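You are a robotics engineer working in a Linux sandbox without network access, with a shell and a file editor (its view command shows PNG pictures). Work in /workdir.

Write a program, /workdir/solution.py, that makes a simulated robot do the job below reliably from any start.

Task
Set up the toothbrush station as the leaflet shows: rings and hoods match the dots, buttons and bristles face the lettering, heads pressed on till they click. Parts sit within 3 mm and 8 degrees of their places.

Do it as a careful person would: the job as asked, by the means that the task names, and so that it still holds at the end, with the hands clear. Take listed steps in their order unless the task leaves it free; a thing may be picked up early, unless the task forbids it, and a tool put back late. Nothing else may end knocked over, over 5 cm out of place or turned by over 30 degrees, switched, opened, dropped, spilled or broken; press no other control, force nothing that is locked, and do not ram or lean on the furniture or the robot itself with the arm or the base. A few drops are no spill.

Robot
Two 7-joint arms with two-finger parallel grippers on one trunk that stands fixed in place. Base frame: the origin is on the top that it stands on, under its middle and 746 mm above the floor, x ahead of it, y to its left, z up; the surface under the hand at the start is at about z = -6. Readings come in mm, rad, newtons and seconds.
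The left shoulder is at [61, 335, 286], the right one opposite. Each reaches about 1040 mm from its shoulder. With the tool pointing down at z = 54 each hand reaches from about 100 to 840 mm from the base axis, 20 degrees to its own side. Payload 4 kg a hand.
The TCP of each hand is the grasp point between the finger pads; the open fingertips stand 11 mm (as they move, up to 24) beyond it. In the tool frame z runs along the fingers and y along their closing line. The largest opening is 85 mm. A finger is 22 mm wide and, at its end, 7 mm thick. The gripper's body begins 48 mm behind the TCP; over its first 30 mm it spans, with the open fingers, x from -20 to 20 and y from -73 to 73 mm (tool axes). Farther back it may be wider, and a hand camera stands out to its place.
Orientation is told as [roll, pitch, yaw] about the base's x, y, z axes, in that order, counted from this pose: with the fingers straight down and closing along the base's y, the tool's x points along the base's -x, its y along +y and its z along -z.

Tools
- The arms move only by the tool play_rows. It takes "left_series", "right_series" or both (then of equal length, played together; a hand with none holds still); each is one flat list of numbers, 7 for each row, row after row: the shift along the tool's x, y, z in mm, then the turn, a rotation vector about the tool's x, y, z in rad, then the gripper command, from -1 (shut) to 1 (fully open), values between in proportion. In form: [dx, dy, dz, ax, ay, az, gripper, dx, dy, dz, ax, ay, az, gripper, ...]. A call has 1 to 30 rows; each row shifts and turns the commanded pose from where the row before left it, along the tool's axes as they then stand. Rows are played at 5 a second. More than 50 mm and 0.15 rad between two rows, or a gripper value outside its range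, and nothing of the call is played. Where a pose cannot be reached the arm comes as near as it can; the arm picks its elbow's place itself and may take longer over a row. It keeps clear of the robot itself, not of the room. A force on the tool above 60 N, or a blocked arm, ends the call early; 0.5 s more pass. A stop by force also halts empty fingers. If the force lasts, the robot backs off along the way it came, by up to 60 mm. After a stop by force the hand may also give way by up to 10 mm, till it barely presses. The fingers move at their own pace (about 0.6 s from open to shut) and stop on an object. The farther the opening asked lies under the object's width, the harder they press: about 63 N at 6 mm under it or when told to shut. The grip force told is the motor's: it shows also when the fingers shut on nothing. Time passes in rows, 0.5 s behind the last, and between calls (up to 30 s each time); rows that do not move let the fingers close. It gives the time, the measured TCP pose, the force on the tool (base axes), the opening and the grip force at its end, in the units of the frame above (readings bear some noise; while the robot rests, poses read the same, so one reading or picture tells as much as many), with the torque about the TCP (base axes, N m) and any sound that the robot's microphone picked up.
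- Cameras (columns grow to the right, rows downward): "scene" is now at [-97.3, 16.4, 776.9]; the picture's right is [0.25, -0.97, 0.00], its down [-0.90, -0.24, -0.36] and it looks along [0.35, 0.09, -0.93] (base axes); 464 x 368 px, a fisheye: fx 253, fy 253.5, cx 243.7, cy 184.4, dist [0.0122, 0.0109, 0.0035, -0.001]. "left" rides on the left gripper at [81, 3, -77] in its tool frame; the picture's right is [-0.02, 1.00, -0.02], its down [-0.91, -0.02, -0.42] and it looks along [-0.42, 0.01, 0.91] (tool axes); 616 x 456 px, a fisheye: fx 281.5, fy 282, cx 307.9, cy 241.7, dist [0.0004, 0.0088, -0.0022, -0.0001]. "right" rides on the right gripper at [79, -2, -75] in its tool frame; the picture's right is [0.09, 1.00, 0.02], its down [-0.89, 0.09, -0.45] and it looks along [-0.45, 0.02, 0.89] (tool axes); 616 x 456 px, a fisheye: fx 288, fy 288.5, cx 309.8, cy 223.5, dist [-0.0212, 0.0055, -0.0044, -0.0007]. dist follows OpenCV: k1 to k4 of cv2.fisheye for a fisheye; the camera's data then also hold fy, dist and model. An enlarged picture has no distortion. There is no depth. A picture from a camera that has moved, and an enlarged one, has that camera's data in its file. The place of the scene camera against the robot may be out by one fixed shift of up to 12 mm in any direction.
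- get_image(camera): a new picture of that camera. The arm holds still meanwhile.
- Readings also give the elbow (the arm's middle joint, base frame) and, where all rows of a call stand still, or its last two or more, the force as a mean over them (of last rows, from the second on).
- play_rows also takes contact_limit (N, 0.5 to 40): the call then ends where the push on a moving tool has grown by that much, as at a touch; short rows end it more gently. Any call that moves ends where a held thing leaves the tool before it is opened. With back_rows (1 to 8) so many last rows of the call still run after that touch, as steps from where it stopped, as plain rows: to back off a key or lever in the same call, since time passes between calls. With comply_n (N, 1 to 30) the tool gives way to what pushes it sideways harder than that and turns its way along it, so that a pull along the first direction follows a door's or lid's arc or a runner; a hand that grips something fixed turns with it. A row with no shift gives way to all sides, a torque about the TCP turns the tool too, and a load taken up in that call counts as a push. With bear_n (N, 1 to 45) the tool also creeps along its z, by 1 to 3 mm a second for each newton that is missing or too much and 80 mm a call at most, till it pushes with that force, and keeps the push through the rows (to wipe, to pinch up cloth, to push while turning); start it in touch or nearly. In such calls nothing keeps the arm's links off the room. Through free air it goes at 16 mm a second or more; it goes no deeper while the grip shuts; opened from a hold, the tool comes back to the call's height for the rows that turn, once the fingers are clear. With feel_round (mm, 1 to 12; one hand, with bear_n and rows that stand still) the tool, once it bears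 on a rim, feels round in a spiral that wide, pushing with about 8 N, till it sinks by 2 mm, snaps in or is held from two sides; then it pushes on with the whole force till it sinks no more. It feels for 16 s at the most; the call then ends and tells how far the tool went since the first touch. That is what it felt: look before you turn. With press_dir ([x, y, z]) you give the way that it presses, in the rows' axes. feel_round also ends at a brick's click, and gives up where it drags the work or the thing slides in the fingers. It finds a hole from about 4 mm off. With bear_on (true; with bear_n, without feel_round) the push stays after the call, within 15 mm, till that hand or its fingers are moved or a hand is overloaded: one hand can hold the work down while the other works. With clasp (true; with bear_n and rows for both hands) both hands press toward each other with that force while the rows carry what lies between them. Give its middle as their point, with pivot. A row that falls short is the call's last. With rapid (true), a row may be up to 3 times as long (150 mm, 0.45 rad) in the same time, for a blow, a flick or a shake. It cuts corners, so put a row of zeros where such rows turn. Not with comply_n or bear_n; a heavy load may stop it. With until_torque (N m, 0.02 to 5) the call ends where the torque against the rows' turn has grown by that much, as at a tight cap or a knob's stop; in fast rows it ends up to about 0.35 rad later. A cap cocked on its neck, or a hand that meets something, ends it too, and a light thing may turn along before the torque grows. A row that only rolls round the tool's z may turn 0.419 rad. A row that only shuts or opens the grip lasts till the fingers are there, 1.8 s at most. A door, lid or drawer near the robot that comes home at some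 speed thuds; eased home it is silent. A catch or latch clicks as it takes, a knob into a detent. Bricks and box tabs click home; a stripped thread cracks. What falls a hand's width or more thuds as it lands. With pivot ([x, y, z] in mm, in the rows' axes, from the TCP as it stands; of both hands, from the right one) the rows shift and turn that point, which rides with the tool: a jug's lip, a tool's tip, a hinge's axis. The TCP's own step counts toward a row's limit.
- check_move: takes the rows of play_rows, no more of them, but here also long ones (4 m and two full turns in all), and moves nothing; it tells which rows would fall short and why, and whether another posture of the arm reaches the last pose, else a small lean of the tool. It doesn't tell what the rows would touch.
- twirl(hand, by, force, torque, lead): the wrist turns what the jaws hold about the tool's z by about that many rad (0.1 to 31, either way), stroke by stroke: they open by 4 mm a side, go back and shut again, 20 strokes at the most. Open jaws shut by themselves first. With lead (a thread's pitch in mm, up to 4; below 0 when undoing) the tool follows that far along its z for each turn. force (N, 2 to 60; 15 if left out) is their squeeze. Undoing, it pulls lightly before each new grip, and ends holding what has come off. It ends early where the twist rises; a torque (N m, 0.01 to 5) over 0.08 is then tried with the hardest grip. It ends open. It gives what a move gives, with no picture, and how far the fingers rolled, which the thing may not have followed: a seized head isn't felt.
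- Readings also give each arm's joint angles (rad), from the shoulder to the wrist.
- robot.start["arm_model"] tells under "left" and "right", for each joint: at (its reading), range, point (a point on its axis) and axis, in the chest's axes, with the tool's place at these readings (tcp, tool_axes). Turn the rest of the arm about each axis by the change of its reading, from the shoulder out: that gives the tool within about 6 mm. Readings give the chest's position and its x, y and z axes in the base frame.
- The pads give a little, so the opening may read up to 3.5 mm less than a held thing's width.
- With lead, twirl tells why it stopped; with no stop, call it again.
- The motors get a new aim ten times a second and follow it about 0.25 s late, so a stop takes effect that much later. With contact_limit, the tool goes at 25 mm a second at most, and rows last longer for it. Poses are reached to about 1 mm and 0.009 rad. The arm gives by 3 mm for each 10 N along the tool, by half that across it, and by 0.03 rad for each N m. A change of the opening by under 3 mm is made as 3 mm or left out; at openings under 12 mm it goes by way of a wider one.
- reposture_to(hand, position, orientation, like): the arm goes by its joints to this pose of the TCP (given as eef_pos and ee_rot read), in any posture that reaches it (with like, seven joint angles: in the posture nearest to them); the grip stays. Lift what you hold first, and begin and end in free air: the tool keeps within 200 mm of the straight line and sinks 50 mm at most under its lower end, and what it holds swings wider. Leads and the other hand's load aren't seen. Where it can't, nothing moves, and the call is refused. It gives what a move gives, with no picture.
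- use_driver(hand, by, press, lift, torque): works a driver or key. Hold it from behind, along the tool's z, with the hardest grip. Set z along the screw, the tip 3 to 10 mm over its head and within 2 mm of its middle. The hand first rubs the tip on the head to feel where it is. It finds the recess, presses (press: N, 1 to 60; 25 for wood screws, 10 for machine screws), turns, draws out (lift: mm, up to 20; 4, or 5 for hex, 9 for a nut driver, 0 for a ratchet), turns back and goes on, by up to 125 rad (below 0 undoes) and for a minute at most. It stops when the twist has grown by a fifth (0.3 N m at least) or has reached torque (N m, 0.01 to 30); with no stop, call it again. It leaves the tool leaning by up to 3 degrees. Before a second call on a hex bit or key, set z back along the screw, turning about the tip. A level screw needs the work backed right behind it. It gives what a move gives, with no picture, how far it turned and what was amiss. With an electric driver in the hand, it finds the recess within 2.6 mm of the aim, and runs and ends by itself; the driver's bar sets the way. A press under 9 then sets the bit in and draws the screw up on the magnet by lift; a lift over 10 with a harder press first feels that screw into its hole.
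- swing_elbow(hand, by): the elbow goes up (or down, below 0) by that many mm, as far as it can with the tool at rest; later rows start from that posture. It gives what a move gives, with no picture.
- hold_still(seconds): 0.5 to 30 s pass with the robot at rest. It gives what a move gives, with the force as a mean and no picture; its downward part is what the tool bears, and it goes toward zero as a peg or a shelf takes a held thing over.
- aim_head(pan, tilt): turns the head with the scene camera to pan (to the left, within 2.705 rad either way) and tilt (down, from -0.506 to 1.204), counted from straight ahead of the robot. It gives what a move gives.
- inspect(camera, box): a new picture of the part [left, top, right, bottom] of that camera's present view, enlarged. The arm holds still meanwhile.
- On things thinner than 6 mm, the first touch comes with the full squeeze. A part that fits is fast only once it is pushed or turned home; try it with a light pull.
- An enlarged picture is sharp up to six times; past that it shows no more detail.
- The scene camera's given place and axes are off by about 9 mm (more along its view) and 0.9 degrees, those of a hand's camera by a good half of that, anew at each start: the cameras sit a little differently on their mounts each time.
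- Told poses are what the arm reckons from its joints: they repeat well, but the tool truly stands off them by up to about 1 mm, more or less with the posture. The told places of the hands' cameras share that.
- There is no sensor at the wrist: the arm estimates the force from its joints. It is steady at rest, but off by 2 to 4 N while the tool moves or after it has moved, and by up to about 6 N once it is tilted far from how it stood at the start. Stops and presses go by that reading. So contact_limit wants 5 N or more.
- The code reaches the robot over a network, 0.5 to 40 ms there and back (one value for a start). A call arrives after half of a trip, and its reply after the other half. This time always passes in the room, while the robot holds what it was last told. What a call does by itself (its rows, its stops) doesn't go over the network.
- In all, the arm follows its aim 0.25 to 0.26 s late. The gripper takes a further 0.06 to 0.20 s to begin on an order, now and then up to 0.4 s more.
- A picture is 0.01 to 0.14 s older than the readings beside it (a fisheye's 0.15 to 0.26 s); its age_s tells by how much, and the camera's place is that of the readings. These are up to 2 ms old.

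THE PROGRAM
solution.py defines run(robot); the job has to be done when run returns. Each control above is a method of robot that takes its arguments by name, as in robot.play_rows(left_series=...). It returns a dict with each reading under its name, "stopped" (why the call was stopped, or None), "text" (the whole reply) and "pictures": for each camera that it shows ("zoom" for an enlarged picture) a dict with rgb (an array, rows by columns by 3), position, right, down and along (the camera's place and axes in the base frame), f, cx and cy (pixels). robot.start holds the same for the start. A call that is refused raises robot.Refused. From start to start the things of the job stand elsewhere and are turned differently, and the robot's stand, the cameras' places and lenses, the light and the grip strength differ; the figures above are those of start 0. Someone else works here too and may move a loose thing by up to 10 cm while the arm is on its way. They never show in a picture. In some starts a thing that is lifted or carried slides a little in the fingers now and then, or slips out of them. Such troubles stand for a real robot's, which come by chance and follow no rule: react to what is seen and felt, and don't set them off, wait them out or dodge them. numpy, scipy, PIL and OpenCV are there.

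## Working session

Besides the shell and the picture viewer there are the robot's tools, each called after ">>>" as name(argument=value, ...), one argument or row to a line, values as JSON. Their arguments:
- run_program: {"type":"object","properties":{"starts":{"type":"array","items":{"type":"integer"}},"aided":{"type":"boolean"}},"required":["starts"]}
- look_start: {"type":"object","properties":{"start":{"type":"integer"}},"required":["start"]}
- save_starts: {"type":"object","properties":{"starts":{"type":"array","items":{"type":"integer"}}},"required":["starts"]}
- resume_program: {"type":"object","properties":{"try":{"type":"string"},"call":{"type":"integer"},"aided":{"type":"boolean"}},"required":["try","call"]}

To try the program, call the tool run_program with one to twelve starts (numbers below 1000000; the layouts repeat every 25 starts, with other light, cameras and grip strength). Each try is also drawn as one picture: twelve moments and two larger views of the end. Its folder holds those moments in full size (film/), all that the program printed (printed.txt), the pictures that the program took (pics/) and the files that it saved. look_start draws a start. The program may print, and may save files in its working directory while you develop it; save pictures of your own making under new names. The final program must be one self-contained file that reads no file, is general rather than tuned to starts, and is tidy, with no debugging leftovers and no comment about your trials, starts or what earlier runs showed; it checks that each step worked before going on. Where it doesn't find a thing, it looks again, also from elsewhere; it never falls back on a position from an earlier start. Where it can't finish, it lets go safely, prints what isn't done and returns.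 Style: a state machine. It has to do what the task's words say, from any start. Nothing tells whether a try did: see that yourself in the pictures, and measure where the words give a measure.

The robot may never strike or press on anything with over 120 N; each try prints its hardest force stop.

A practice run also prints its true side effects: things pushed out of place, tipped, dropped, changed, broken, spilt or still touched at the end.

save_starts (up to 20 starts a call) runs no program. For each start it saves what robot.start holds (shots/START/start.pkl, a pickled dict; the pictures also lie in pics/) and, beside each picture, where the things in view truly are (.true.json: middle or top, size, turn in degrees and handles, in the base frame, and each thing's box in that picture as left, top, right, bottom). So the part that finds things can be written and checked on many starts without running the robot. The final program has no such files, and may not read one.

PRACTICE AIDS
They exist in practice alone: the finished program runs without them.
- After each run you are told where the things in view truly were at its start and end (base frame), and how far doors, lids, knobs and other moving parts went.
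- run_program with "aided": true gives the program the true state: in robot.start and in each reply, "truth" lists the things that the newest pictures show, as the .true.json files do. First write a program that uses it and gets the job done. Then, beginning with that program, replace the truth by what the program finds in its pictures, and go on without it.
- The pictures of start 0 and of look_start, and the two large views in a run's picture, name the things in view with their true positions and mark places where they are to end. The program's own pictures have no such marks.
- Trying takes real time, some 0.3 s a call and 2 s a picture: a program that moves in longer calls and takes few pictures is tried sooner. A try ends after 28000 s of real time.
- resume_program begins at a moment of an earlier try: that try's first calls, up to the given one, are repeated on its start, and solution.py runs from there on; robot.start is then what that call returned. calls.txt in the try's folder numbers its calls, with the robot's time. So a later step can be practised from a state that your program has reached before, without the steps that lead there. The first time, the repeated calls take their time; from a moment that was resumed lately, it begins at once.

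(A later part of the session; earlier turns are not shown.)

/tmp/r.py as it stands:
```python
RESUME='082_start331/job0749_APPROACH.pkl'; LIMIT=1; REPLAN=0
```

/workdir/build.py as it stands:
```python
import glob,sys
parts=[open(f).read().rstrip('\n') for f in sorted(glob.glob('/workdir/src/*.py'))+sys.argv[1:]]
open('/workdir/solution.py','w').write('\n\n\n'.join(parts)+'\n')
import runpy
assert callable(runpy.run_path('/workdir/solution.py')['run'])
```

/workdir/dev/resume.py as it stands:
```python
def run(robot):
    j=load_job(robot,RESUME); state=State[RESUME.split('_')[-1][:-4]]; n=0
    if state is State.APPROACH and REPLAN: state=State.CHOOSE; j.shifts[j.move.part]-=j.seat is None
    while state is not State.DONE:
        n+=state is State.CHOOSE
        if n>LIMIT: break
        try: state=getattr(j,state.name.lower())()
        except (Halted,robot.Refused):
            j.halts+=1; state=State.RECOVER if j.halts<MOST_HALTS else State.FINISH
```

```bash
cd /workdir && grep -n "def untwist" -A22 src/*.py; grep -n "def rack_of" -A14 src/*.py; grep -n "def spun" -A6 src/*.py; grep -n "rack" src/a_*.py src/b_*.py src/[c-j]_*.py; cat runs/083_start337/printed.txt; python rep.py 084 5000
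```

```text
src/i_plan.py:261:def untwist(handle, rack):
src/i_plan.py-262-    """The turn that frees a handle, which jams in its socket unless it stands about square; 0 if it is free."""
src/i_plan.py-263-    askew = wrap(yaw_of(handle.pose) - yaw_of(rack.pose), np.pi)
src/i_plan.py-264-    askew, play = (askew, 0.25) if abs(askew) < 1 else (wrap(askew, QUARTER), 0.07)
src/i_plan.py-265-    return -askew - 0.04 * np.sign(askew) if abs(askew) > play else 0.0
src/j_scene.py:242:    def rack_of(self, part):
src/j_scene.py-243-        """The rack, if this part stands in it."""
src/j_scene.py-244-        rack = self.props.get("rack")
src/j_scene.py-245-        return rack if rack and Prism(rack.points()).gap(part.point([(0, 0, 5)])) < 0 else None
src/j_scene.py-246-
src/j_scene.py-247-    def rack_rose(self, views, handle, rise):
src/j_scene.py-248-        """Whether views show that the rack came along with a handle that was raised so far."""
src/j_scene.py-249-        rack, foot = self.props["rack"], handle.pose[:3, 3]
src/j_scene.py-250-        ends = rack.point([(-112, 0, 0), (112, 0, 0)])
src/j_scene.py-251-        hinge = ends[norm(ends - foot).argmax()]
src/j_scene.py-252-        tipped = shift(hinge) @ turn(np.cross(foot - hinge, Z) * rise / norm(foot - hinge) ** 2) @ shift(-hinge)
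src/j_scene.py-253-        blockers = self.blockers(rack) + [solid for view in views for solid in view.screens]
src/j_scene.py-254-        guesses = [close_in(rack.at(change @ rack.pose), views, blockers)[0] for change in (np.eye(4), tipped, shift(Z * rise))]
src/j_scene.py-255-        seen = best_fit([rack, *guesses], views, (2, 2, 1, 0.02, 0.01, 0.03), blockers, shift(foot))
src/j_scene.py-256-        return (apply(seen.pose @ inverse(rack.pose), foot) - foot)[2] > rise / 2
src/f_find.py:21:def spun(thing, angle):
src/f_find.py-22-    """The thing turned about the upright line through its middle."""
src/f_find.py-23-    return thing.at(standing(thing.middle, angle) @ shift(-thing.middle) @ thing.pose)
src/f_find.py-24-
src/f_find.py-25-
src/f_find.py-26-def coverage(paint, views, area, step, heights):
src/f_find.py-27-    """A map of an area (two corners), indexed [y, x]: the share of the views that show a paint at these heights."""
src/b_shapes.py:88:SYMMETRY = {"timer": 24, "beaker": 24, "ring": 24, "tray": 2, "hood": 2, "rack": 2, "board": 2,
src/b_shapes.py:115:    "rack": Shape([loft("wood", (0, 112, 30, 1), (24.5, 112, 30, 1))],
src/i_plan.py:261:def untwist(handle, rack):
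src/i_plan.py:263:    askew = wrap(yaw_of(handle.pose) - yaw_of(rack.pose), np.pi)
src/j_scene.py:10:    """The parts, and the props among which they stand: station, leaflet, board and rack."""
src/j_scene.py:83:                for rim, _ in thing.shape.marks[-len(WELLS):] if thing.kind in ("station", "rack") else ():
src/j_scene.py:132:    def find_rack(self, handle, views):
src/j_scene.py:133:        """Finds the rack round a handle that stands in it.
src/j_scene.py:136:        foot, old = handle.pose[:3, 3], self.rack_of(handle)
src/j_scene.py:137:        model = Thing("rack", self.station.scale, np.eye(4))
src/j_scene.py:144:            rack = fit(guesses[standouts.argmax()], views, (2, 2, 0, 0, 0, 0.03), self.blockers(handle, old) + handle.solids())
src/j_scene.py:145:            for part in [part for part in self.parts if part is not handle and self.rack_of(part)]:
src/j_scene.py:147:                    part.pose = rack.pose @ inverse(old.pose) @ part.pose
src/j_scene.py:150:            self.props["rack"] = rack
src/j_scene.py:176:        """How a handle may lean in each of the rack's sockets."""
src/j_scene.py:177:        rack, angles = self.props.get("rack"), np.linspace(-0.28, 0.28, 15)
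src/j_scene.py:178:        for socket in RACK_SOCKETS if rack and model.kind == "handle" else ():
src/j_scene.py:179:            pivot = standing(rack.point(socket) + Z * 10, yaw_of(rack.pose))
src/j_scene.py:207:        """Adds a part, the right way round, and with an upright handle the rack that it may stand in."""
src/j_scene.py:210:        may_be_racked = "rack" not in self.props or part.bottom > self.table + 3
src/j_scene.py:211:        if part.kind == "handle" and lean_of(part.pose) < 0.1 and may_be_racked and not self.rack_of(part):
src/j_scene.py:212:            self.find_rack(part, views)
src/j_scene.py:242:    def rack_of(self, part):
src/j_scene.py:243:        """The rack, if this part stands in it."""
src/j_scene.py:244:        rack = self.props.get("rack")
src/j_scene.py:245:        return rack if rack and Prism(rack.points()).gap(part.point([(0, 0, 5)])) < 0 else None
src/j_scene.py:247:    def rack_rose(self, views, handle, rise):
src/j_scene.py:248:        """Whether views show that the rack came along with a handle that was raised so far."""
src/j_scene.py:249:        rack, foot = self.props["rack"], handle.pose[:3, 3]
src/j_scene.py:250:        ends = rack.point([(-112, 0, 0), (112, 0, 0)])
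src/j_scene.py:253:        blockers = self.blockers(rack) + [solid for view in views for solid in view.screens]
src/j_scene.py:254:        guesses = [close_in(rack.at(change @ rack.pose), views, blockers)[0] for change in (np.eye(4), tipped, shift(Z * rise))]
src/j_scene.py:255:        seen = best_fit([rack, *guesses], views, (2, 2, 1, 0.02, 0.01, 0.03), blockers, shift(foot))
src/j_scene.py:256:        return (apply(seen.pose @ inverse(rack.pose), foot) - foot)[2] > rise / 2
src/j_scene.py:262:    def track(self, thing, views, spread):
Not in place: handle, red ring, head, red hood
## 084_start337
DET#146 timer l19; == #594 handle WRENCH right cost 12 tilt 0 0 w 30 44 grasp [ -6 0 120] (287 325 -0 | 57/0) cpu 1; EXC choose #748 RuntimeError ['enough']; if _N[0]>1150 or all(s.part for s in self.seats if s.kind=='handle'): raise RuntimeError('enough'); RuntimeError: enough; wall 1234 cpu 105
## 084_start362
approach>SEARCH#130; found tray (580 -303 -8 | 120/0) t 0; DET#163 timer l19; EXC choose #599 RuntimeError ['enough']; if _N[0]>1150 or all(s.part for s in self.seats if s.kind=='handle'): raise RuntimeError('enough'); RuntimeError: enough; wall 911 cpu 98
## 084_start387
DET#146 timer l18; approach>SEARCH#222; found beaker (518 411 -7 | 0/0) t 0; EXC choose #551 RuntimeError ['enough']; if _N[0]>1150 or all(s.part for s in self.seats if s.kind=='handle'): raise RuntimeError('enough'); RuntimeError: enough; wall 837 cpu 92
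```

```bash
cd /workdir && cat mont.py; ls runs/083_start337/pics | grep png | awk -F_ '$1>=320 && $1<=720' | tr '\n' ' '; grep -n "def rock" -A22 src/*.py; grep -n "def bear" -A12 src/h_arm.py; grep -n "def ease" -A12 src/h_arm.py; sed -n 95,125p src/b_shapes.py
```

```text
import sys
from PIL import Image
def mont(out, cols, files, scale=1.0):
    ims=[Image.open(f).convert('RGB') for f in files]
    ims=[i.resize((int(i.width*scale),int(i.height*scale)),Image.LANCZOS) for i in ims]
    W=max(i.width for i in ims);H=max(i.height for i in ims)
    rows=(len(ims)+cols-1)//cols
    m=Image.new('RGB',(W*cols,H*rows))
    for k,i in enumerate(ims): m.paste(i,(W*(k%cols),H*(k//cols)))
    m.save(out)
if __name__=='__main__':
    mont(sys.argv[1],int(sys.argv[2]),sys.argv[4:],float(sys.argv[3]))
326_zoom.png 327_zoom.png 331_zoom.png 332_zoom.png 339_zoom.png 343_zoom.png 346_zoom.png 350_zoom.png 354_zoom.png 358_zoom.png 363_zoom.png 366_zoom.png 370_zoom.png 372_zoom.png 381_zoom.png 382_zoom.png 387_zoom.png 388_zoom.png 393_zoom.png 394_zoom.png 401_zoom.png 402_zoom.png 408_zoom.png 409_zoom.png 415_zoom.png 416_zoom.png 423_zoom.png 424_zoom.png 430_zoom.png 431_zoom.png 436_zoom.png 437_zoom.png 442_zoom.png 443_zoom.png 450_zoom.png 451_zoom.png 457_zoom.png 458_zoom.png 465_zoom.png 469_zoom.png 473_zoom.png 477_zoom.png 481_zoom.png 485_zoom.png 488_zoom.png 493_zoom.png 521_zoom.png 524_zoom.png 528_zoom.png 532_zoom.png 536_zoom.png 540_zoom.png 543_zoom.png 548_zoom.png 552_zoom.png 554_zoom.png 561_zoom.png 562_zoom.png 567_zoom.png 568_zoom.png 575_zoom.png 576_zoom.png 582_zoom.png 583_zoom.png 589_zoom.png 590_zoom.png 596_zoom.png 597_zoom.png 605_zoom.png 609_zoom.png 613_zoom.png 617_zoom.png 621_zoom.png 625_zoom.png 629_zoom.png 632_zoom.png 636_zoom.png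 638_zoom.png 646_zoom.png 647_zoom.png 652_zoom.png 653_zoom.png 658_zoom.png 659_zoom.png 664_zoom.png 665_zoom.png 670_zoom.png 671_zoom.png 677_zoom.png 678_zoom.png 683_zoom.png 684_zoom.png 689_zoom.png 690_zoom.png 695_zoom.png 696_zoom.png 701_zoom.png 702_zoom.png 707_zoom.png 708_zoom.png 713_zoom.png 714_zoom.png src/i_plan.py:254:def rock(arm, foot, axis, cycles, twist=0.0, rise=0.0, swivel=0.0):
src/i_plan.py-255-    """Rocks a held handle about an axis through its foot while turning it, raising it or swivelling it to and fro."""
src/i_plan.py-256-    arm.move(*(shift(foot + Z * rise * share) @ turn(axis * 0.06 * np.sin(2 * np.pi * cycles * share))
src/i_plan.py-257-               @ turn(Z * (twist * share + swivel * np.sin(6 * np.pi * share))) @ shift(-foot) @ arm.aim
src/i_plan.py-258-               for share in np.linspace(0, 1, 8 * cycles + 1)))
src/i_plan.py-259-
src/i_plan.py-260-
src/i_plan.py-261-def untwist(handle, rack):
src/i_plan.py-262-    """The turn that frees a handle, which jams in its socket unless it stands about square; 0 if it is free."""
src/i_plan.py-263-    askew = wrap(yaw_of(handle.pose) - yaw_of(rack.pose), np.pi)
src/i_plan.py-264-    askew, play = (askew, 0.25) if abs(askew) < 1 else (wrap(askew, QUARTER), 0.07)
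src/i_plan.py-265-    return -askew - 0.04 * np.sign(askew) if abs(askew) > play else 0.0
150:    def bear(self, force):
151-        """Goes down till the tool presses with about that force."""
152-        for _ in range(3):
153-            if self.force[2] < force - 6:
154-                self.move(shift(Z * -GIVE * (force - self.force[2])) @ self.aim, speed=15)
155-
156-    def ease(self):
157-        """Takes the pressure off the tool."""
158-        self.move(at_height(self.aim, self.pose[2, 3]), speed=30)
159-
160-    def grip(self, opening):
161-        self.asked = opening
162-        self.play([np.zeros(6)], self.aim)
156:    def ease(self):
157-        """Takes the pressure off the tool."""
158-        self.move(at_height(self.aim, self.pose[2, 3]), speed=30)
159-
160-    def grip(self, opening):
161-        self.asked = opening
162-        self.play([np.zeros(6)], self.aim)
163-
164-    def swing(self, pose, posture=None, splits=3):
165-        """Goes to a pose by the joints, which brings the elbow up. A way that is refused is halved."""
166-        posture = self.posture(pose, strict=False) if posture is None else posture
167-        angles = Rotation.from_matrix(pose[:3, :3] @ TOLD_ZERO).as_euler("xyz")
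168-        try:
                    lathe("pink", (13.7, 8), (24, 8), (36, 1)), lathe("pink", (36, 1), (48, 8), (58.3, 8))],
                   [(outline(72, 11), Z)]),
    "tray": Shape([loft("black", (34, 53, 13.8, 6.4), (34.1, 53, 13.8, 6.4)),
                   loft("steel", (0, 53, 14.5, 7), (34, 55, 15.8, 8.3))]),
    "beaker": Shape([lathe("cream", (0, 21.7), (2, 23.2), (78, 27.1))], [(outline(78, 25.1), Z)]),
    "handle": Shape([Solid("white", squircle(0, 11.5, 13), squircle(2, 13.2, 14.6), squircle(104, 13.2, 14.6),
                           squircle(128, 10.4, 11.6)),
                     lathe("collar", (128, 7), (136, 7), (137, 6)),
                     lathe("steel", (137, 2), (160, 2), (161, 1))],
                    [on_front(-14.6, 64.5, 6, 32.3, 0.2), on_front(-15.4, 86.6, 4.7)]),
    "ring": Shape([lathe("own", (0, 10), (0.8, 10.7), (8.8, 10.7))], [(outline(8.8, 7.4), Z), (outline(0, 8), -Z)]),
    "head": Shape([lathe("white", (0, 8.4), (4, 8.4), (14, 6.5)),
                   lathe("white", (14, 6.5), (31, 5.4), (52, 3), (56, 2.8)),
                   loft("white", (55, 4.8, 2.2, 1.3), (56, 5.7, 3.1, 2.3), (76.3, 5.7, 3.1, 2.3), (77.3, 4.8, 2.2, 1.3)),
                   Solid("white", corners((-4.8, 4.8), (-12.4, -2.6), (57, 75.7)))]),
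    "hood": Shape([loft("own", (0, 9.3, 10.9, 3.6), (27.2, 9.2, 10.8, 3.7), (29, 7.4, 9.1, 2))],
                  [(outline(0, 7, 8.8, 1.5), -Z)]),
    "station": Shape([loft("grey", (0, 170, 62, 3), (STATION_TOP, 170, 62, 3))],
                     [(outline(z, DOT_RADIUS, at=(x, y)), Z) for x, y, z in DOTS]
                     + [(outline(STATION_TOP, *size, at=at), Z) for _, at, size in WELLS]),
    "rack": Shape([loft("wood", (0, 112, 30, 1), (24.5, 112, 30, 1))],
                  [(outline(24.5, 15.7, 17.2, 5, at=at), Z) for at in RACK_SOCKETS]),
    "board": Shape([loft("wood", (0, 110, 75, 1), (10, 110, 75, 1))]),
    "leaflet": Shape([Solid("white", corners((-210, 210), (0, 4), [4]), corners((-210, 210), (149, 153), [261])),
                      Solid("white", corners((-210, 210), (0, 186), (0, 4)))]),
}


class Thing:
    """A part or a piece of the surroundings, where it is believed to be."""
```

```bash
cd /workdir && grep -n "TWIST\|WRENCH\|EXAMINE\|handle" runs/084_start337/log.txt | cut -c1-260 | head -60; cat res.sh; cat dev/hook.py
```

```text
170: = handle (230.6 492.4 -0.1 | 89.7° lean 0.0°)   TRUTH-err [0.6 0.4 0.4] -0.3° tilt 0
171: = handle (249.7 437.8 -0.1 | 56.1° lean 0.0°)   TRUTH-err [-0.3  0.8  0.5] 1.1° tilt 0
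172: = handle (289.9 328.6 -0.2 | 53.3° lean 0.0°)   TRUTH-err [-0.1  0.6  0.4] 0.3° tilt 0
173: = handle (270.2 383.5 -0.2 | -62.5° lean 0.0°)   TRUTH-err [0.2 0.5 0.3] 0.5° tilt 0
453:>> EXAMINE #247
455:     err l EXAMINE_beaker 2 move 1 -0.5 0.1 0.2 -2.0 -0.0 3.0
458:     err l EXAMINE_beaker 3 move 1 -0.2 0.2 0.2 -1.0 -1.0 1.0
459:   look #251 EXAMINE beaker
461:     err l EXAMINE_beaker 1 move 1 -0.5 0.2 0.7 -2.0 -2.0 1.0
464:     err l EXAMINE_beaker 3 move 1 -0.0 -0.2 -0.1 -2.0 -1.0 -1.0
465:   look #255 EXAMINE beaker
467:     err l EXAMINE_beaker 1 move 1 -0.3 -0.2 0.1 -3.0 -3.0 -2.0
470:     err l EXAMINE_beaker 3 move 1 0.1 -0.1 0.1 -5.0 1.0 -3.0
471:   look #259 EXAMINE beaker
473:     err l EXAMINE_beaker 1 move 1 -0.2 0.2 0.5 -5.0 -2.0 -3.0
476:     err l EXAMINE_beaker 3 move 1 -0.5 -0.1 -0.0 -2.0 0.0 -5.0
477:   look #263 EXAMINE beaker
479:     err l EXAMINE_beaker 1 move 1 -0.2 -0.2 0.2 -2.0 -2.0 -5.0
482:     err l EXAMINE_beaker 3 move 1 -0.1 0.2 -0.4 -3.0 -3.0 2.0
483:   look #267 EXAMINE beaker
485:     err l EXAMINE_beaker 1 move 1 -0.4 0.2 0.5 -1.0 -4.0 2.0
488:     err l EXAMINE_beaker 3 move 1 -0.2 0.2 0.2 0.0 2.0 -3.0
489:   look #271 EXAMINE beaker
491:     err l EXAMINE_beaker 1 move 1 -0.1 0.1 0.1 2.0 -2.0 -3.0
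494:     err l EXAMINE_beaker 3 move 1 0.0 -0.3 0.3 2.0 -2.0 -1.0
495:   look #275 EXAMINE beaker
497:     err l EXAMINE_beaker 1 move 1 -0.4 -0.1 -0.5 6.0 -4.0 -3.0
500:     err l EXAMINE_beaker 3 move 1 0.3 0.1 -0.1 2.0 3.0 -2.0
501:   look #279 EXAMINE beaker
505:== #279 handle TWIST left cost 9.7 tilt 0.00 0.00 w 30.1 44 grasp [  0.    0.  121.6] (230.5 492.4 -0.2 | 90.5° lean 0.0°) cpu 1.0
508:     err l APPROACH_handle 1 move 1 -0.3 0.1 0.2 -4.0 0.0 -3.0
511:     err l APPROACH_handle 5 move 1 -0.4 -0.2 0.3 0.0 -3.0 5.0
512:   look #283 APPROACH handle
513: * track handle True [-0.24  0.68  0.02] 0.0° [0.89 0.91]  TRUTH-err [0.2 1.1 0.4] 0.5° tilt 0
515:     err l APPROACH_handle 3 move 1 -0.0 -0.4 -0.1 0.0 -3.0 4.0
516:   look #285 APPROACH handle
517: * track handle True [ 0.07 -0.01  0.06] 0.0° [0.87 0.91]  TRUTH-err [0.2 1.  0.4] 0.5° tilt 0
520:     err l GRASP_handle 1 move 1 -0.0 -0.3 -0.0 -0.0 -4.0 5.0
522:     err l GRASP_handle 16 feel 1 0.2 0.0 0.3 -0.0 -2.0 5.0
524:>> TWIST #288
526:     err l TWIST_handle 5 move 1 0.4 0.3 12.3 -2.0 -2.0 -5.0
528:     err l TWIST_handle 24 move 1 2.3 1.8 12.0 11.0 -11.0 2.0
530:     err l TWIST_handle 2 move 1 0.5 0.2 0.4 8.0 -5.0 3.0
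531:   look #292 TWIST handle
532:   look #293 TWIST handle
535:     err l TWIST_handle 4 move 1 0.5 0.6 12.0 6.0 -5.0 2.0
537:     err l TWIST_handle 24 move 1 1.9 1.4 11.8 9.0 -11.0 -0.0
539:     err l TWIST_handle 2 move 1 0.1 0.2 0.5 4.0 2.0 1.0
540:   look #297 TWIST handle
541:   look #298 TWIST handle
546:     err l RELEASE_handle 8 move 1 -0.1 -0.2 0.3 4.0 2.0 1.0
547:>> EXAMINE #300
549:     err l EXAMINE_handle 3 move 1 -0.2 -0.0 -0.3 5.0 -0.0 3.0
552:     err l EXAMINE_handle 3 move 1 0.2 0.3 0.2 -5.0 1.0 -3.0
553:   look #304 EXAMINE handle
555:     err l EXAMINE_handle 1 move 1 -0.2 -0.1 0.3 1.0 -4.0 -2.0
558:     err l EXAMINE_handle 3 move 1 -0.7 -0.9 -0.2 -0.0 -0.0 3.0
559:   look #308 EXAMINE handle
561:     err l EXAMINE_handle 1 move 1 -0.1 0.0 0.3 0.0 -3.0 3.0
563:     err l EXAMINE_handle 10 move 1 0.4 -0.2 0.1 -1.0 -1.0 2.0
#!/bin/bash
# res.sh RUN CALL [number of CHOOSE states to run]
cd /workdir; f=$(ls runs/$1/job$(printf %04d $2)_*.pkl | head -1); echo "RESUME='${f#runs/}'; LIMIT=${3:-999}; REPLAN=${4:-0}" > /tmp/r.py; cat /tmp/r.py
python build.py /tmp/r.py dev/resume.py dev/hook.py; rm -f log.txt
import pickle,time
_LOG=open('log.txt','w'); _N=[0,0]
np.set_printoptions(precision=2,suppress=True,linewidth=200)
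def log(*a): print(*a,file=_LOG,flush=True)
class Spy:
    def __init__(s,robot):
        s._r=robot; s.start=robot.start; s.Refused=robot.Refused; s.truth=robot.start.get('truth')
    def __getattr__(s,k):
        f=getattr(s._r,k)
        def g(**kw):
            try: r=f(**kw)
            except s.Refused as e:
                log('   REFUSED',k,e); raise
            _N[0]+=1; s.last=r
            if r.get('pictures'): s.truth=r.get('truth')
            if k=='inspect' and kw['camera']=='scene': pickle.dump(r['pictures']['zoom'],open('s%04d.pkl'%_N[0],'wb'))
            h=kw.get('hand') or ('left' if 'left_series' in kw else 'right')
            ex=[l for l in r['text'].split('\n') if l and not l.startswith(('t:','left_','right_','chest','head pan','left joints','right joints'))]
            if h+'_eef_pos' in r:
                o={a:b for a,b in kw.items() if 'series' not in a and a not in('position','orientation','like','hand')}
                log('   #%d %.1f'%(_N[0],r['t']),k[:4],len(kw.get(h+'_series',[]))//7,o or '',h[0],r[h+'_eef_pos'],r[h+'_ee_rot'],'F',r[h+'_ft_force'],'Tz',r[h+'_ft_torque'][2],'o',r[h+'_opening'],r[h+'_gripper_force'],'q',np.round(r[h+'_joint angles'],1).tolist(),r['stopped'] or '',ex or '',('E',r[h+'_elbow']) if _N[0]<20 else '')
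            elif k=='check_move' and 'every row' not in r['text']: log('   #%d'%_N[0],r['text'][:400])
            return r
        return g
_look=Arm.look
def _spy_look(self,points):
    v=_look(self,points); r=self.robot.last; c=dict(r['pictures']['zoom']); v.number=_N[0]
    c['rgb']=cv2.imencode('.png',c['rgb'])[1]
    pickle.dump(dict(cam=c,hand=self.name,pose=self.pose,opening=self.opening,truth=r.get('truth'),correction=self.camera.correction,bias=self.camera.bias,je=self.camera.joint_errors,twists=v.twists,white=self.camera.white,tag=getattr(self,'tag','')),open('v%04d.pkl'%_N[0],'wb'))
    log('   look #%d'%_N[0],getattr(self,'tag',''))
    return v
Arm.look=_spy_look
def _ps(P): return '(%.1f %.1f %.1f | %.1f° lean %.1f°)'%(*P[:3,3],np.degrees(yaw_of(P)),np.degrees(lean_of(P)))
_J=[None]
def _vs(th):
    c=[t for t in (_J[0].robot.truth or []) if t['name'].endswith(str(th))]
    if not c: return ''
    t=min(c,key=lambda t:norm(th.middle-t['centre']))
    if norm(th.middle-t['centre'])>20 and th.kind in('head','handle','beaker'): return ''
    return ' TRUTH-err %s %.1f° tilt %s'%(np.round(th.middle-t['centre'],1),np.degrees(wrap(yaw_of(th.pose)-np.radians(t['yaw']),2*np.pi/SYMMETRY[th.kind]))*(SYMMETRY[th.kind]<3),t['tilt'])
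def _wrap(name):
    f=getattr(Job,name)
    def g(self):
        _J[0]=self
        for a in self.arms: a.tag=name.upper()+(' '+self.move.part.kind if self.move else '')
        log('>>',name.upper(),'#%d'%_N[0]); t=time.process_time()
        K=self.scene.things() if self.scene else []; U=self.unexamined() if self.scene else []; H=self.held; P=None if H is None else self.place; I=[(s,s.part) for s in self.seats if s.part and not s.inspected]
        try: r=f(self)
        except Exception as e: log('!! EXC',name,'#%d'%_N[0],type(e).__name__,[l for l in str(e).split('\n') if not l.startswith(('t:','left_','right_','chest','head pan','left joints','right joints'))]); raise
        m=self.move
        try:
          if name in('find','search'):
              for th in self.scene.things() if self.scene else ():
                  if th not in K: log(' =' if self.surveys==1 and name=='find' else '!! found' if th in self.scene.parts else ' =',th,_ps(th.pose),np.round(th.scale,3) if th not in self.scene.parts else '',_vs(th))
              for kind,colour in self.missing() if self.scene else ():
                  log('!! missing',kind,colour,[(t['centre'],t['tilt']) for t in self.robot.truth or [] if t['name'].endswith((colour+' ' if colour else '')+kind) and all(norm(p.middle-t['centre'])>10 for p in self.scene.parts)])
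          if name=='locate' and self.scene: log(' = located',_ps(self.scene.station.pose),self.scene.station.scale,[a.name for a in self.workers])
          if name=='choose' and r.name in('APPROACH','WRENCH'): log('==','#%d'%_N[0],m.part,'' if self.seat else 'WRENCH !!' if m.brace else 'TWIST' if self.scene.rack_of(m.part.at(m.goal)) else 'DETOUR !!',m.arm.name,'cost %.1f'%m.cost,'tilt %.2f %.2f'%(np.pi-lean_of(m.pick),np.pi-lean_of(m.goal@m.grasp)),'w %.1f'%m.width,m.opening,'grasp',m.grasp[:3,3],_ps(m.part.pose),'cpu %.1f'%(time.process_time()-t))
          if name=='examine': log(' * examine',[(_ps(p.pose),_vs(p)) for p in U[:1]],'rack',_ps(self.scene.props['rack'].pose) if 'rack' in self.scene.props else '')
          if name=='aim':
              D=self.held; log(' * aim',m.part,'foot',(D-H)[:3,3],'rot',np.degrees(rotvec(D@inverse(H))),_AG[0],_vs(m.part),'goal',(self.goal-m.goal)[:3,3])
          if name in('insert','press'): log(' *',name,m.part,(m.arm.pose-P)[:3,3],r.name,'clicks',m.arm.clicks)
          if name=='inspect':
              for s,p in I:
                  G=s.goal(self.scene.station); log(' * inspect',p,'OK' if s.part else 'BAD !!',p.middle-p.at(G).middle,'%.1f° lean %.1f°'%(np.degrees(wrap(yaw_of(p.pose)-yaw_of(G),2*np.pi/SYMMETRY[p.kind])),np.degrees(lean_of(p.pose))),getattr(p,'ag',0),_vs(p))
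          if r.name in('SEARCH','RECOVER','SURVEY') and name!='prepare' or (name,r.name) in(('verify','INSPECT'),('insert','AIM'),('approach','CHOOSE')): log('!!',name,'->',r.name,'#%d'%_N[0],m and m.part,[str(p) for p in self.lost])
          if name in('choose','aim','press','inspect','search','recover'):
              R=self.robot; self.robot=None
              for a in self.arms: a.robot=None
              try: open('job%04d_%s.pkl'%(_N[0],r.name),'wb').write(_dumps(self))
              finally:
                  self.robot=R
                  for a in self.arms: a.robot=R
        except Exception:
          import traceback; log('!! HOOK',traceback.format_exc())
        return r
    setattr(Job,name,g)
import io
class _P(pickle.Pickler):
    def persistent_id(s,o):
        if isinstance(o,type) and globals().get(o.__name__) is o: return o.__name__
class _U(pickle.Unpickler):
    def persistent_load(s,n): return globals()[n]
def _dumps(o): b=io.BytesIO(); _P(b).dump(o); return b.getvalue()
if 'Job' in globals():
    for _s in State:
        if hasattr(Job,_s.name.lower()): _wrap(_s.name.lower())
    _fr=Scene.find_rack
    def _fr2(self,*a):
        o=self.props.get('rack'); _fr(self,*a); n=self.props.get('rack'); log(' * rack',n and _ps(n.pose),'SAME' if n is o else '')
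    Scene.find_rack=_fr2
    _track=Scene.track
    def _tr(self,th,*a,**k):
        P=th.pose; r=_track(self,th,*a,**k); log(' * track',th,r,(th.pose-P)[:3,3],'%.1f°'%np.degrees(wrap(yaw_of(th.pose)-yaw_of(P))),_AG[0],_vs(th)); return r
    Scene.track=_tr
if 'run' in globals(): run2=run
def run(robot):
    robot=Spy(robot); t0=time.time()
    try: run2(robot)
    except Exception:
        import traceback; print(traceback.format_exc()[-300:]); log(traceback.format_exc())
    log('wall',time.time()-t0,'cpu',time.process_time())
def fix_old(j):
    if j.scene and not hasattr(j,'workers'):
        j.workers=j.arms; s=j.scene; s.walls=[]
        c=s.top.centre if hasattr(s,'top') else None
        y=yaw_of(s.station.pose)
        s.lay_top(s.station.pose@shift(Y*60) if c is None else standing((*c,s.table),y+wrap(heading(s.top.axes[:,0])-y,QUARTER)))
        for a in j.arms: a.walls=s.walls
def load_job(robot,path):
    j=_U(open('/workdir/runs/'+path,'rb')).load(); j.robot=robot; fix_old(j)
    for a in j.arms: a.robot=robot; a.read(robot.start); a.aim=a.pose if norm((a.aim-a.pose)[:3,3])>14 else a.aim
    _N[0]=int(path.split('job')[-1][:4])
    return j
_play=Arm.play
def _pl(self,rows,goal,**o):
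    r=_play(self,rows,goal,**o)
    if norm(np.array(rows).ravel())>0: log('     err',self.name[0],self.tag.replace(' ','_'),len(rows),'feel' if o else 'move',int(r),*np.round((self.pose-goal)[:3,3],1),*np.round(rotvec(self.pose@inverse(goal))*1000))
    return r
Arm.play=_pl
_AG=[0]; _ag=agreement
def agreement(th,*a,**k):
    r=_ag(th,*a,**k); _AG[0]=th.ag=np.array(r); return r
```

```bash
cd /workdir && P=runs/083_start337/pics; python mont.py pics/a.png 4 0.45 $P/343_zoom.png $P/381_zoom.png $P/382_zoom.png $P/457_zoom.png $P/469_zoom.png $P/524_zoom.png $P/561_zoom.png $P/596_zoom.png $P/609_zoom.png $P/646_zoom.png $P/713_zoom.png $P/714_zoom.png; python -c "
from PIL import Image; print(Image.open('pics/a.png').size)"; grep -n "^==\|\* examine\|\* rack\|^>> TW\|^>> WR" runs/084_start337/log.txt | cut -c1-220 | sed -n 1,70p
```

```text
(1108, 831)
166: * rack (260.3 410.3 -6.4 | -69.8° lean 0.0°) 
191:== #127 tray  right cost 9.7 tilt 0.00 0.00 w 32.8 47 grasp [ 0.    0.   49.72] (519.0 -253.2 -6.5 | 119.8° lean 0.0°) cpu 1.7
234:== #146 timer DETOUR !! left cost 19.2 tilt 0.50 0.50 w 24.9 39 grasp [ 0.93  0.   81.72] (136.7 430.0 -6.4 | 0.0° lean 0.0°) cpu 2.5
280:== #167 timer  right cost 7.7 tilt 0.00 0.00 w 24.9 39 grasp [ 0.    0.   80.43] (150.5 140.1 -6.5 | -15.0° lean 0.0°) cpu 0.6
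350:== #201 beaker  left cost 8.9 tilt 0.00 0.00 w 55.6 70 grasp [ 0.    0.   77.51] (406.0 374.5 -6.5 | 0.0° lean 0.0°) cpu 1.2
395:== #221 beaker  left cost 8.5 tilt 0.00 0.00 w 55.6 70 grasp [ 0.    0.   77.51] (502.1 476.7 -6.6 | 0.0° lean 0.0°) cpu 0.6
502: * rack (260.2 410.7 -6.4 | -69.9° lean 0.0°) 
503: * examine [('(230.5 492.4 -0.2 | 90.5° lean 0.0°)', ' TRUTH-err [0.5 0.4 0.4] 0.5° tilt 0')] rack (260.2 410.7 -6.4 | -69.9° lean 0.0°)
505:== #279 handle TWIST left cost 9.7 tilt 0.00 0.00 w 30.1 44 grasp [  0.    0.  121.6] (230.5 492.4 -0.2 | 90.5° lean 0.0°) cpu 1.0
524:>> TWIST #288
533: * rack (260.1 410.8 -6.4 | -69.7° lean 0.0°) 
542: * rack (259.7 410.8 -6.4 | -69.4° lean 0.0°) 
594: * rack (259.3 410.6 -6.4 | -69.4° lean 0.0°) 
595: * examine [('(230.3 492.3 -0.3 | 112.0° lean 0.0°)', ' TRUTH-err [2.3 2.3 0.2] -0.0° tilt 0')] rack (259.3 410.6 -6.4 | -69.4° lean 0.0°)
597:== #330 handle TWIST left cost 12.9 tilt 0.00 0.00 w 27.8 42 grasp [  0.    0.  146.7] (248.5 438.1 -0.2 | 63.0° lean 0.0°) cpu 0.5
616:>> TWIST #339
625: * rack (261.1 410.9 -6.4 | -64.9° lean 0.0°) 
638: * rack (261.3 410.9 -6.4 | -61.7° lean 0.0°) 
651: * rack (260.5 410.2 -6.4 | -63.3° lean 0.0°) 
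664: * rack (260.4 409.8 -6.4 | -64.5° lean 0.0°) 
677: * rack (260.9 410.1 -6.4 | -63.2° lean 0.0°) 
690: * rack (260.7 409.3 -6.4 | -62.9° lean 0.0°) 
745: * rack (258.4 408.7 -6.4 | -68.2° lean 0.0°) 
746: * examine [('(248.2 438.1 -0.3 | 54.5° lean 0.0°)', ' TRUTH-err [-0.8  2.1  0.3] -0.5° tilt 1')] rack (258.4 408.7 -6.4 | -68.2° lean 0.0°)
748:== #413 handle TWIST left cost 11.5 tilt 0.00 0.00 w 26.2 40 grasp [  0.    -0.   136.42] (248.2 438.1 -0.3 | 54.5° lean 0.0°) cpu 1.1
767:>> TWIST #422
776: * rack (258.6 409.9 -6.4 | -69.8° lean 0.0°) 
785: * rack (256.0 408.1 -6.4 | -68.9° lean 0.0°) 
796: * rack (256.3 408.1 -6.4 | -68.9° lean 0.0°) 
849: * rack (256.3 407.0 -6.4 | -68.7° lean 0.0°) 
850: * examine [('(246.6 436.3 -0.1 | 22.6° lean 0.0°)', ' TRUTH-err [2.6 3.3 0.5] -0.4° tilt 0')] rack (256.3 407.0 -6.4 | -68.7° lean 0.0°)
852:== #471 handle TWIST left cost 11.4 tilt 0.00 0.00 w 26.2 40 grasp [  0.    -0.   136.42] (287.4 325.8 -0.2 | 54.8° lean 0.0°) cpu 0.5
871:>> TWIST #480
880: * rack (248.7 403.8 -6.4 | -63.1° lean 0.0°) 
891: * rack (241.5 400.1 -6.4 | -58.7° lean 0.0°) 
904: * rack (241.5 400.0 -6.4 | -58.4° lean 0.0°) 
917: * rack (240.9 400.4 -6.4 | -58.8° lean 0.0°) 
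930: * rack (241.6 399.9 -6.4 | -59.0° lean 0.0°) 
943: * rack (241.1 400.4 -6.4 | -59.1° lean 0.0°) 
956: * rack (236.9 398.5 -6.4 | -56.1° lean 0.0°) 
969: * rack (236.8 398.7 -6.4 | -56.6° lean 0.0°) 
982: * rack (237.3 399.0 -6.4 | -57.1° lean 0.0°) 
995: * rack (239.2 399.8 -6.4 | -58.3° lean 0.0°) 
1008: * rack (239.5 400.3 -6.4 | -58.8° lean 0.0°) 
1021: * rack (240.8 401.0 -6.4 | -59.8° lean 0.0°) 
1075: * rack (250.1 406.4 -6.4 | -67.0° lean 0.0°) 
1076: * examine [('(287.1 325.9 -0.3 | 57.0° lean 0.0°)', ' TRUTH-err [ 1.1 -0.1  0.3] -0.0° tilt 0')] rack (250.1 406.4 -6.4 | -67.0° lean 0.0°)
1078:== #594 handle WRENCH !! right cost 12.3 tilt 0.50 0.50 w 30.1 44 grasp [ -6.03   0.   120.06] (287.1 325.9 -0.3 | 57.0° lean 0.0°) cpu 1.2
1079:>> WRENCH #594
1159: * rack (253.6 406.6 -6.4 | -65.6° lean 0.0°) 
1160: * examine [('(286.9 325.9 -0.4 | 110.8° lean 0.0°)', ' TRUTH-err [-3.1 -1.1  0.2] -0.2° tilt 0')] rack (253.6 406.6 -6.4 | -65.6° lean 0.0°)
1162:== #646 handle  left cost 11.9 tilt 0.00 0.00 w 30.1 44 grasp [  0.    0.  121.6] (286.9 325.9 -0.4 | 110.8° lean 0.0°) cpu 1.2
1214:== #672 handle  left cost 12.5 tilt 0.25 0.25 w 30.1 44 grasp [  3.11   0.   121.21] (265.4 380.5 -0.3 | -57.9° lean 0.0°) cpu 1.0
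1265:== #697 handle  left cost 12.7 tilt 0.00 0.00 w 30.1 44 grasp [ -0.   -0.  121.6] (219.2 486.2 -0.3 | 115.8° lean 0.0°) cpu 0.8
1317:== #723 handle  left cost 11.9 tilt 0.25 0.25 w 30.1 44 grasp [  3.11   0.   121.21] (242.3 435.4 -0.1 | 25.7° lean 0.0°) cpu 0.5
```

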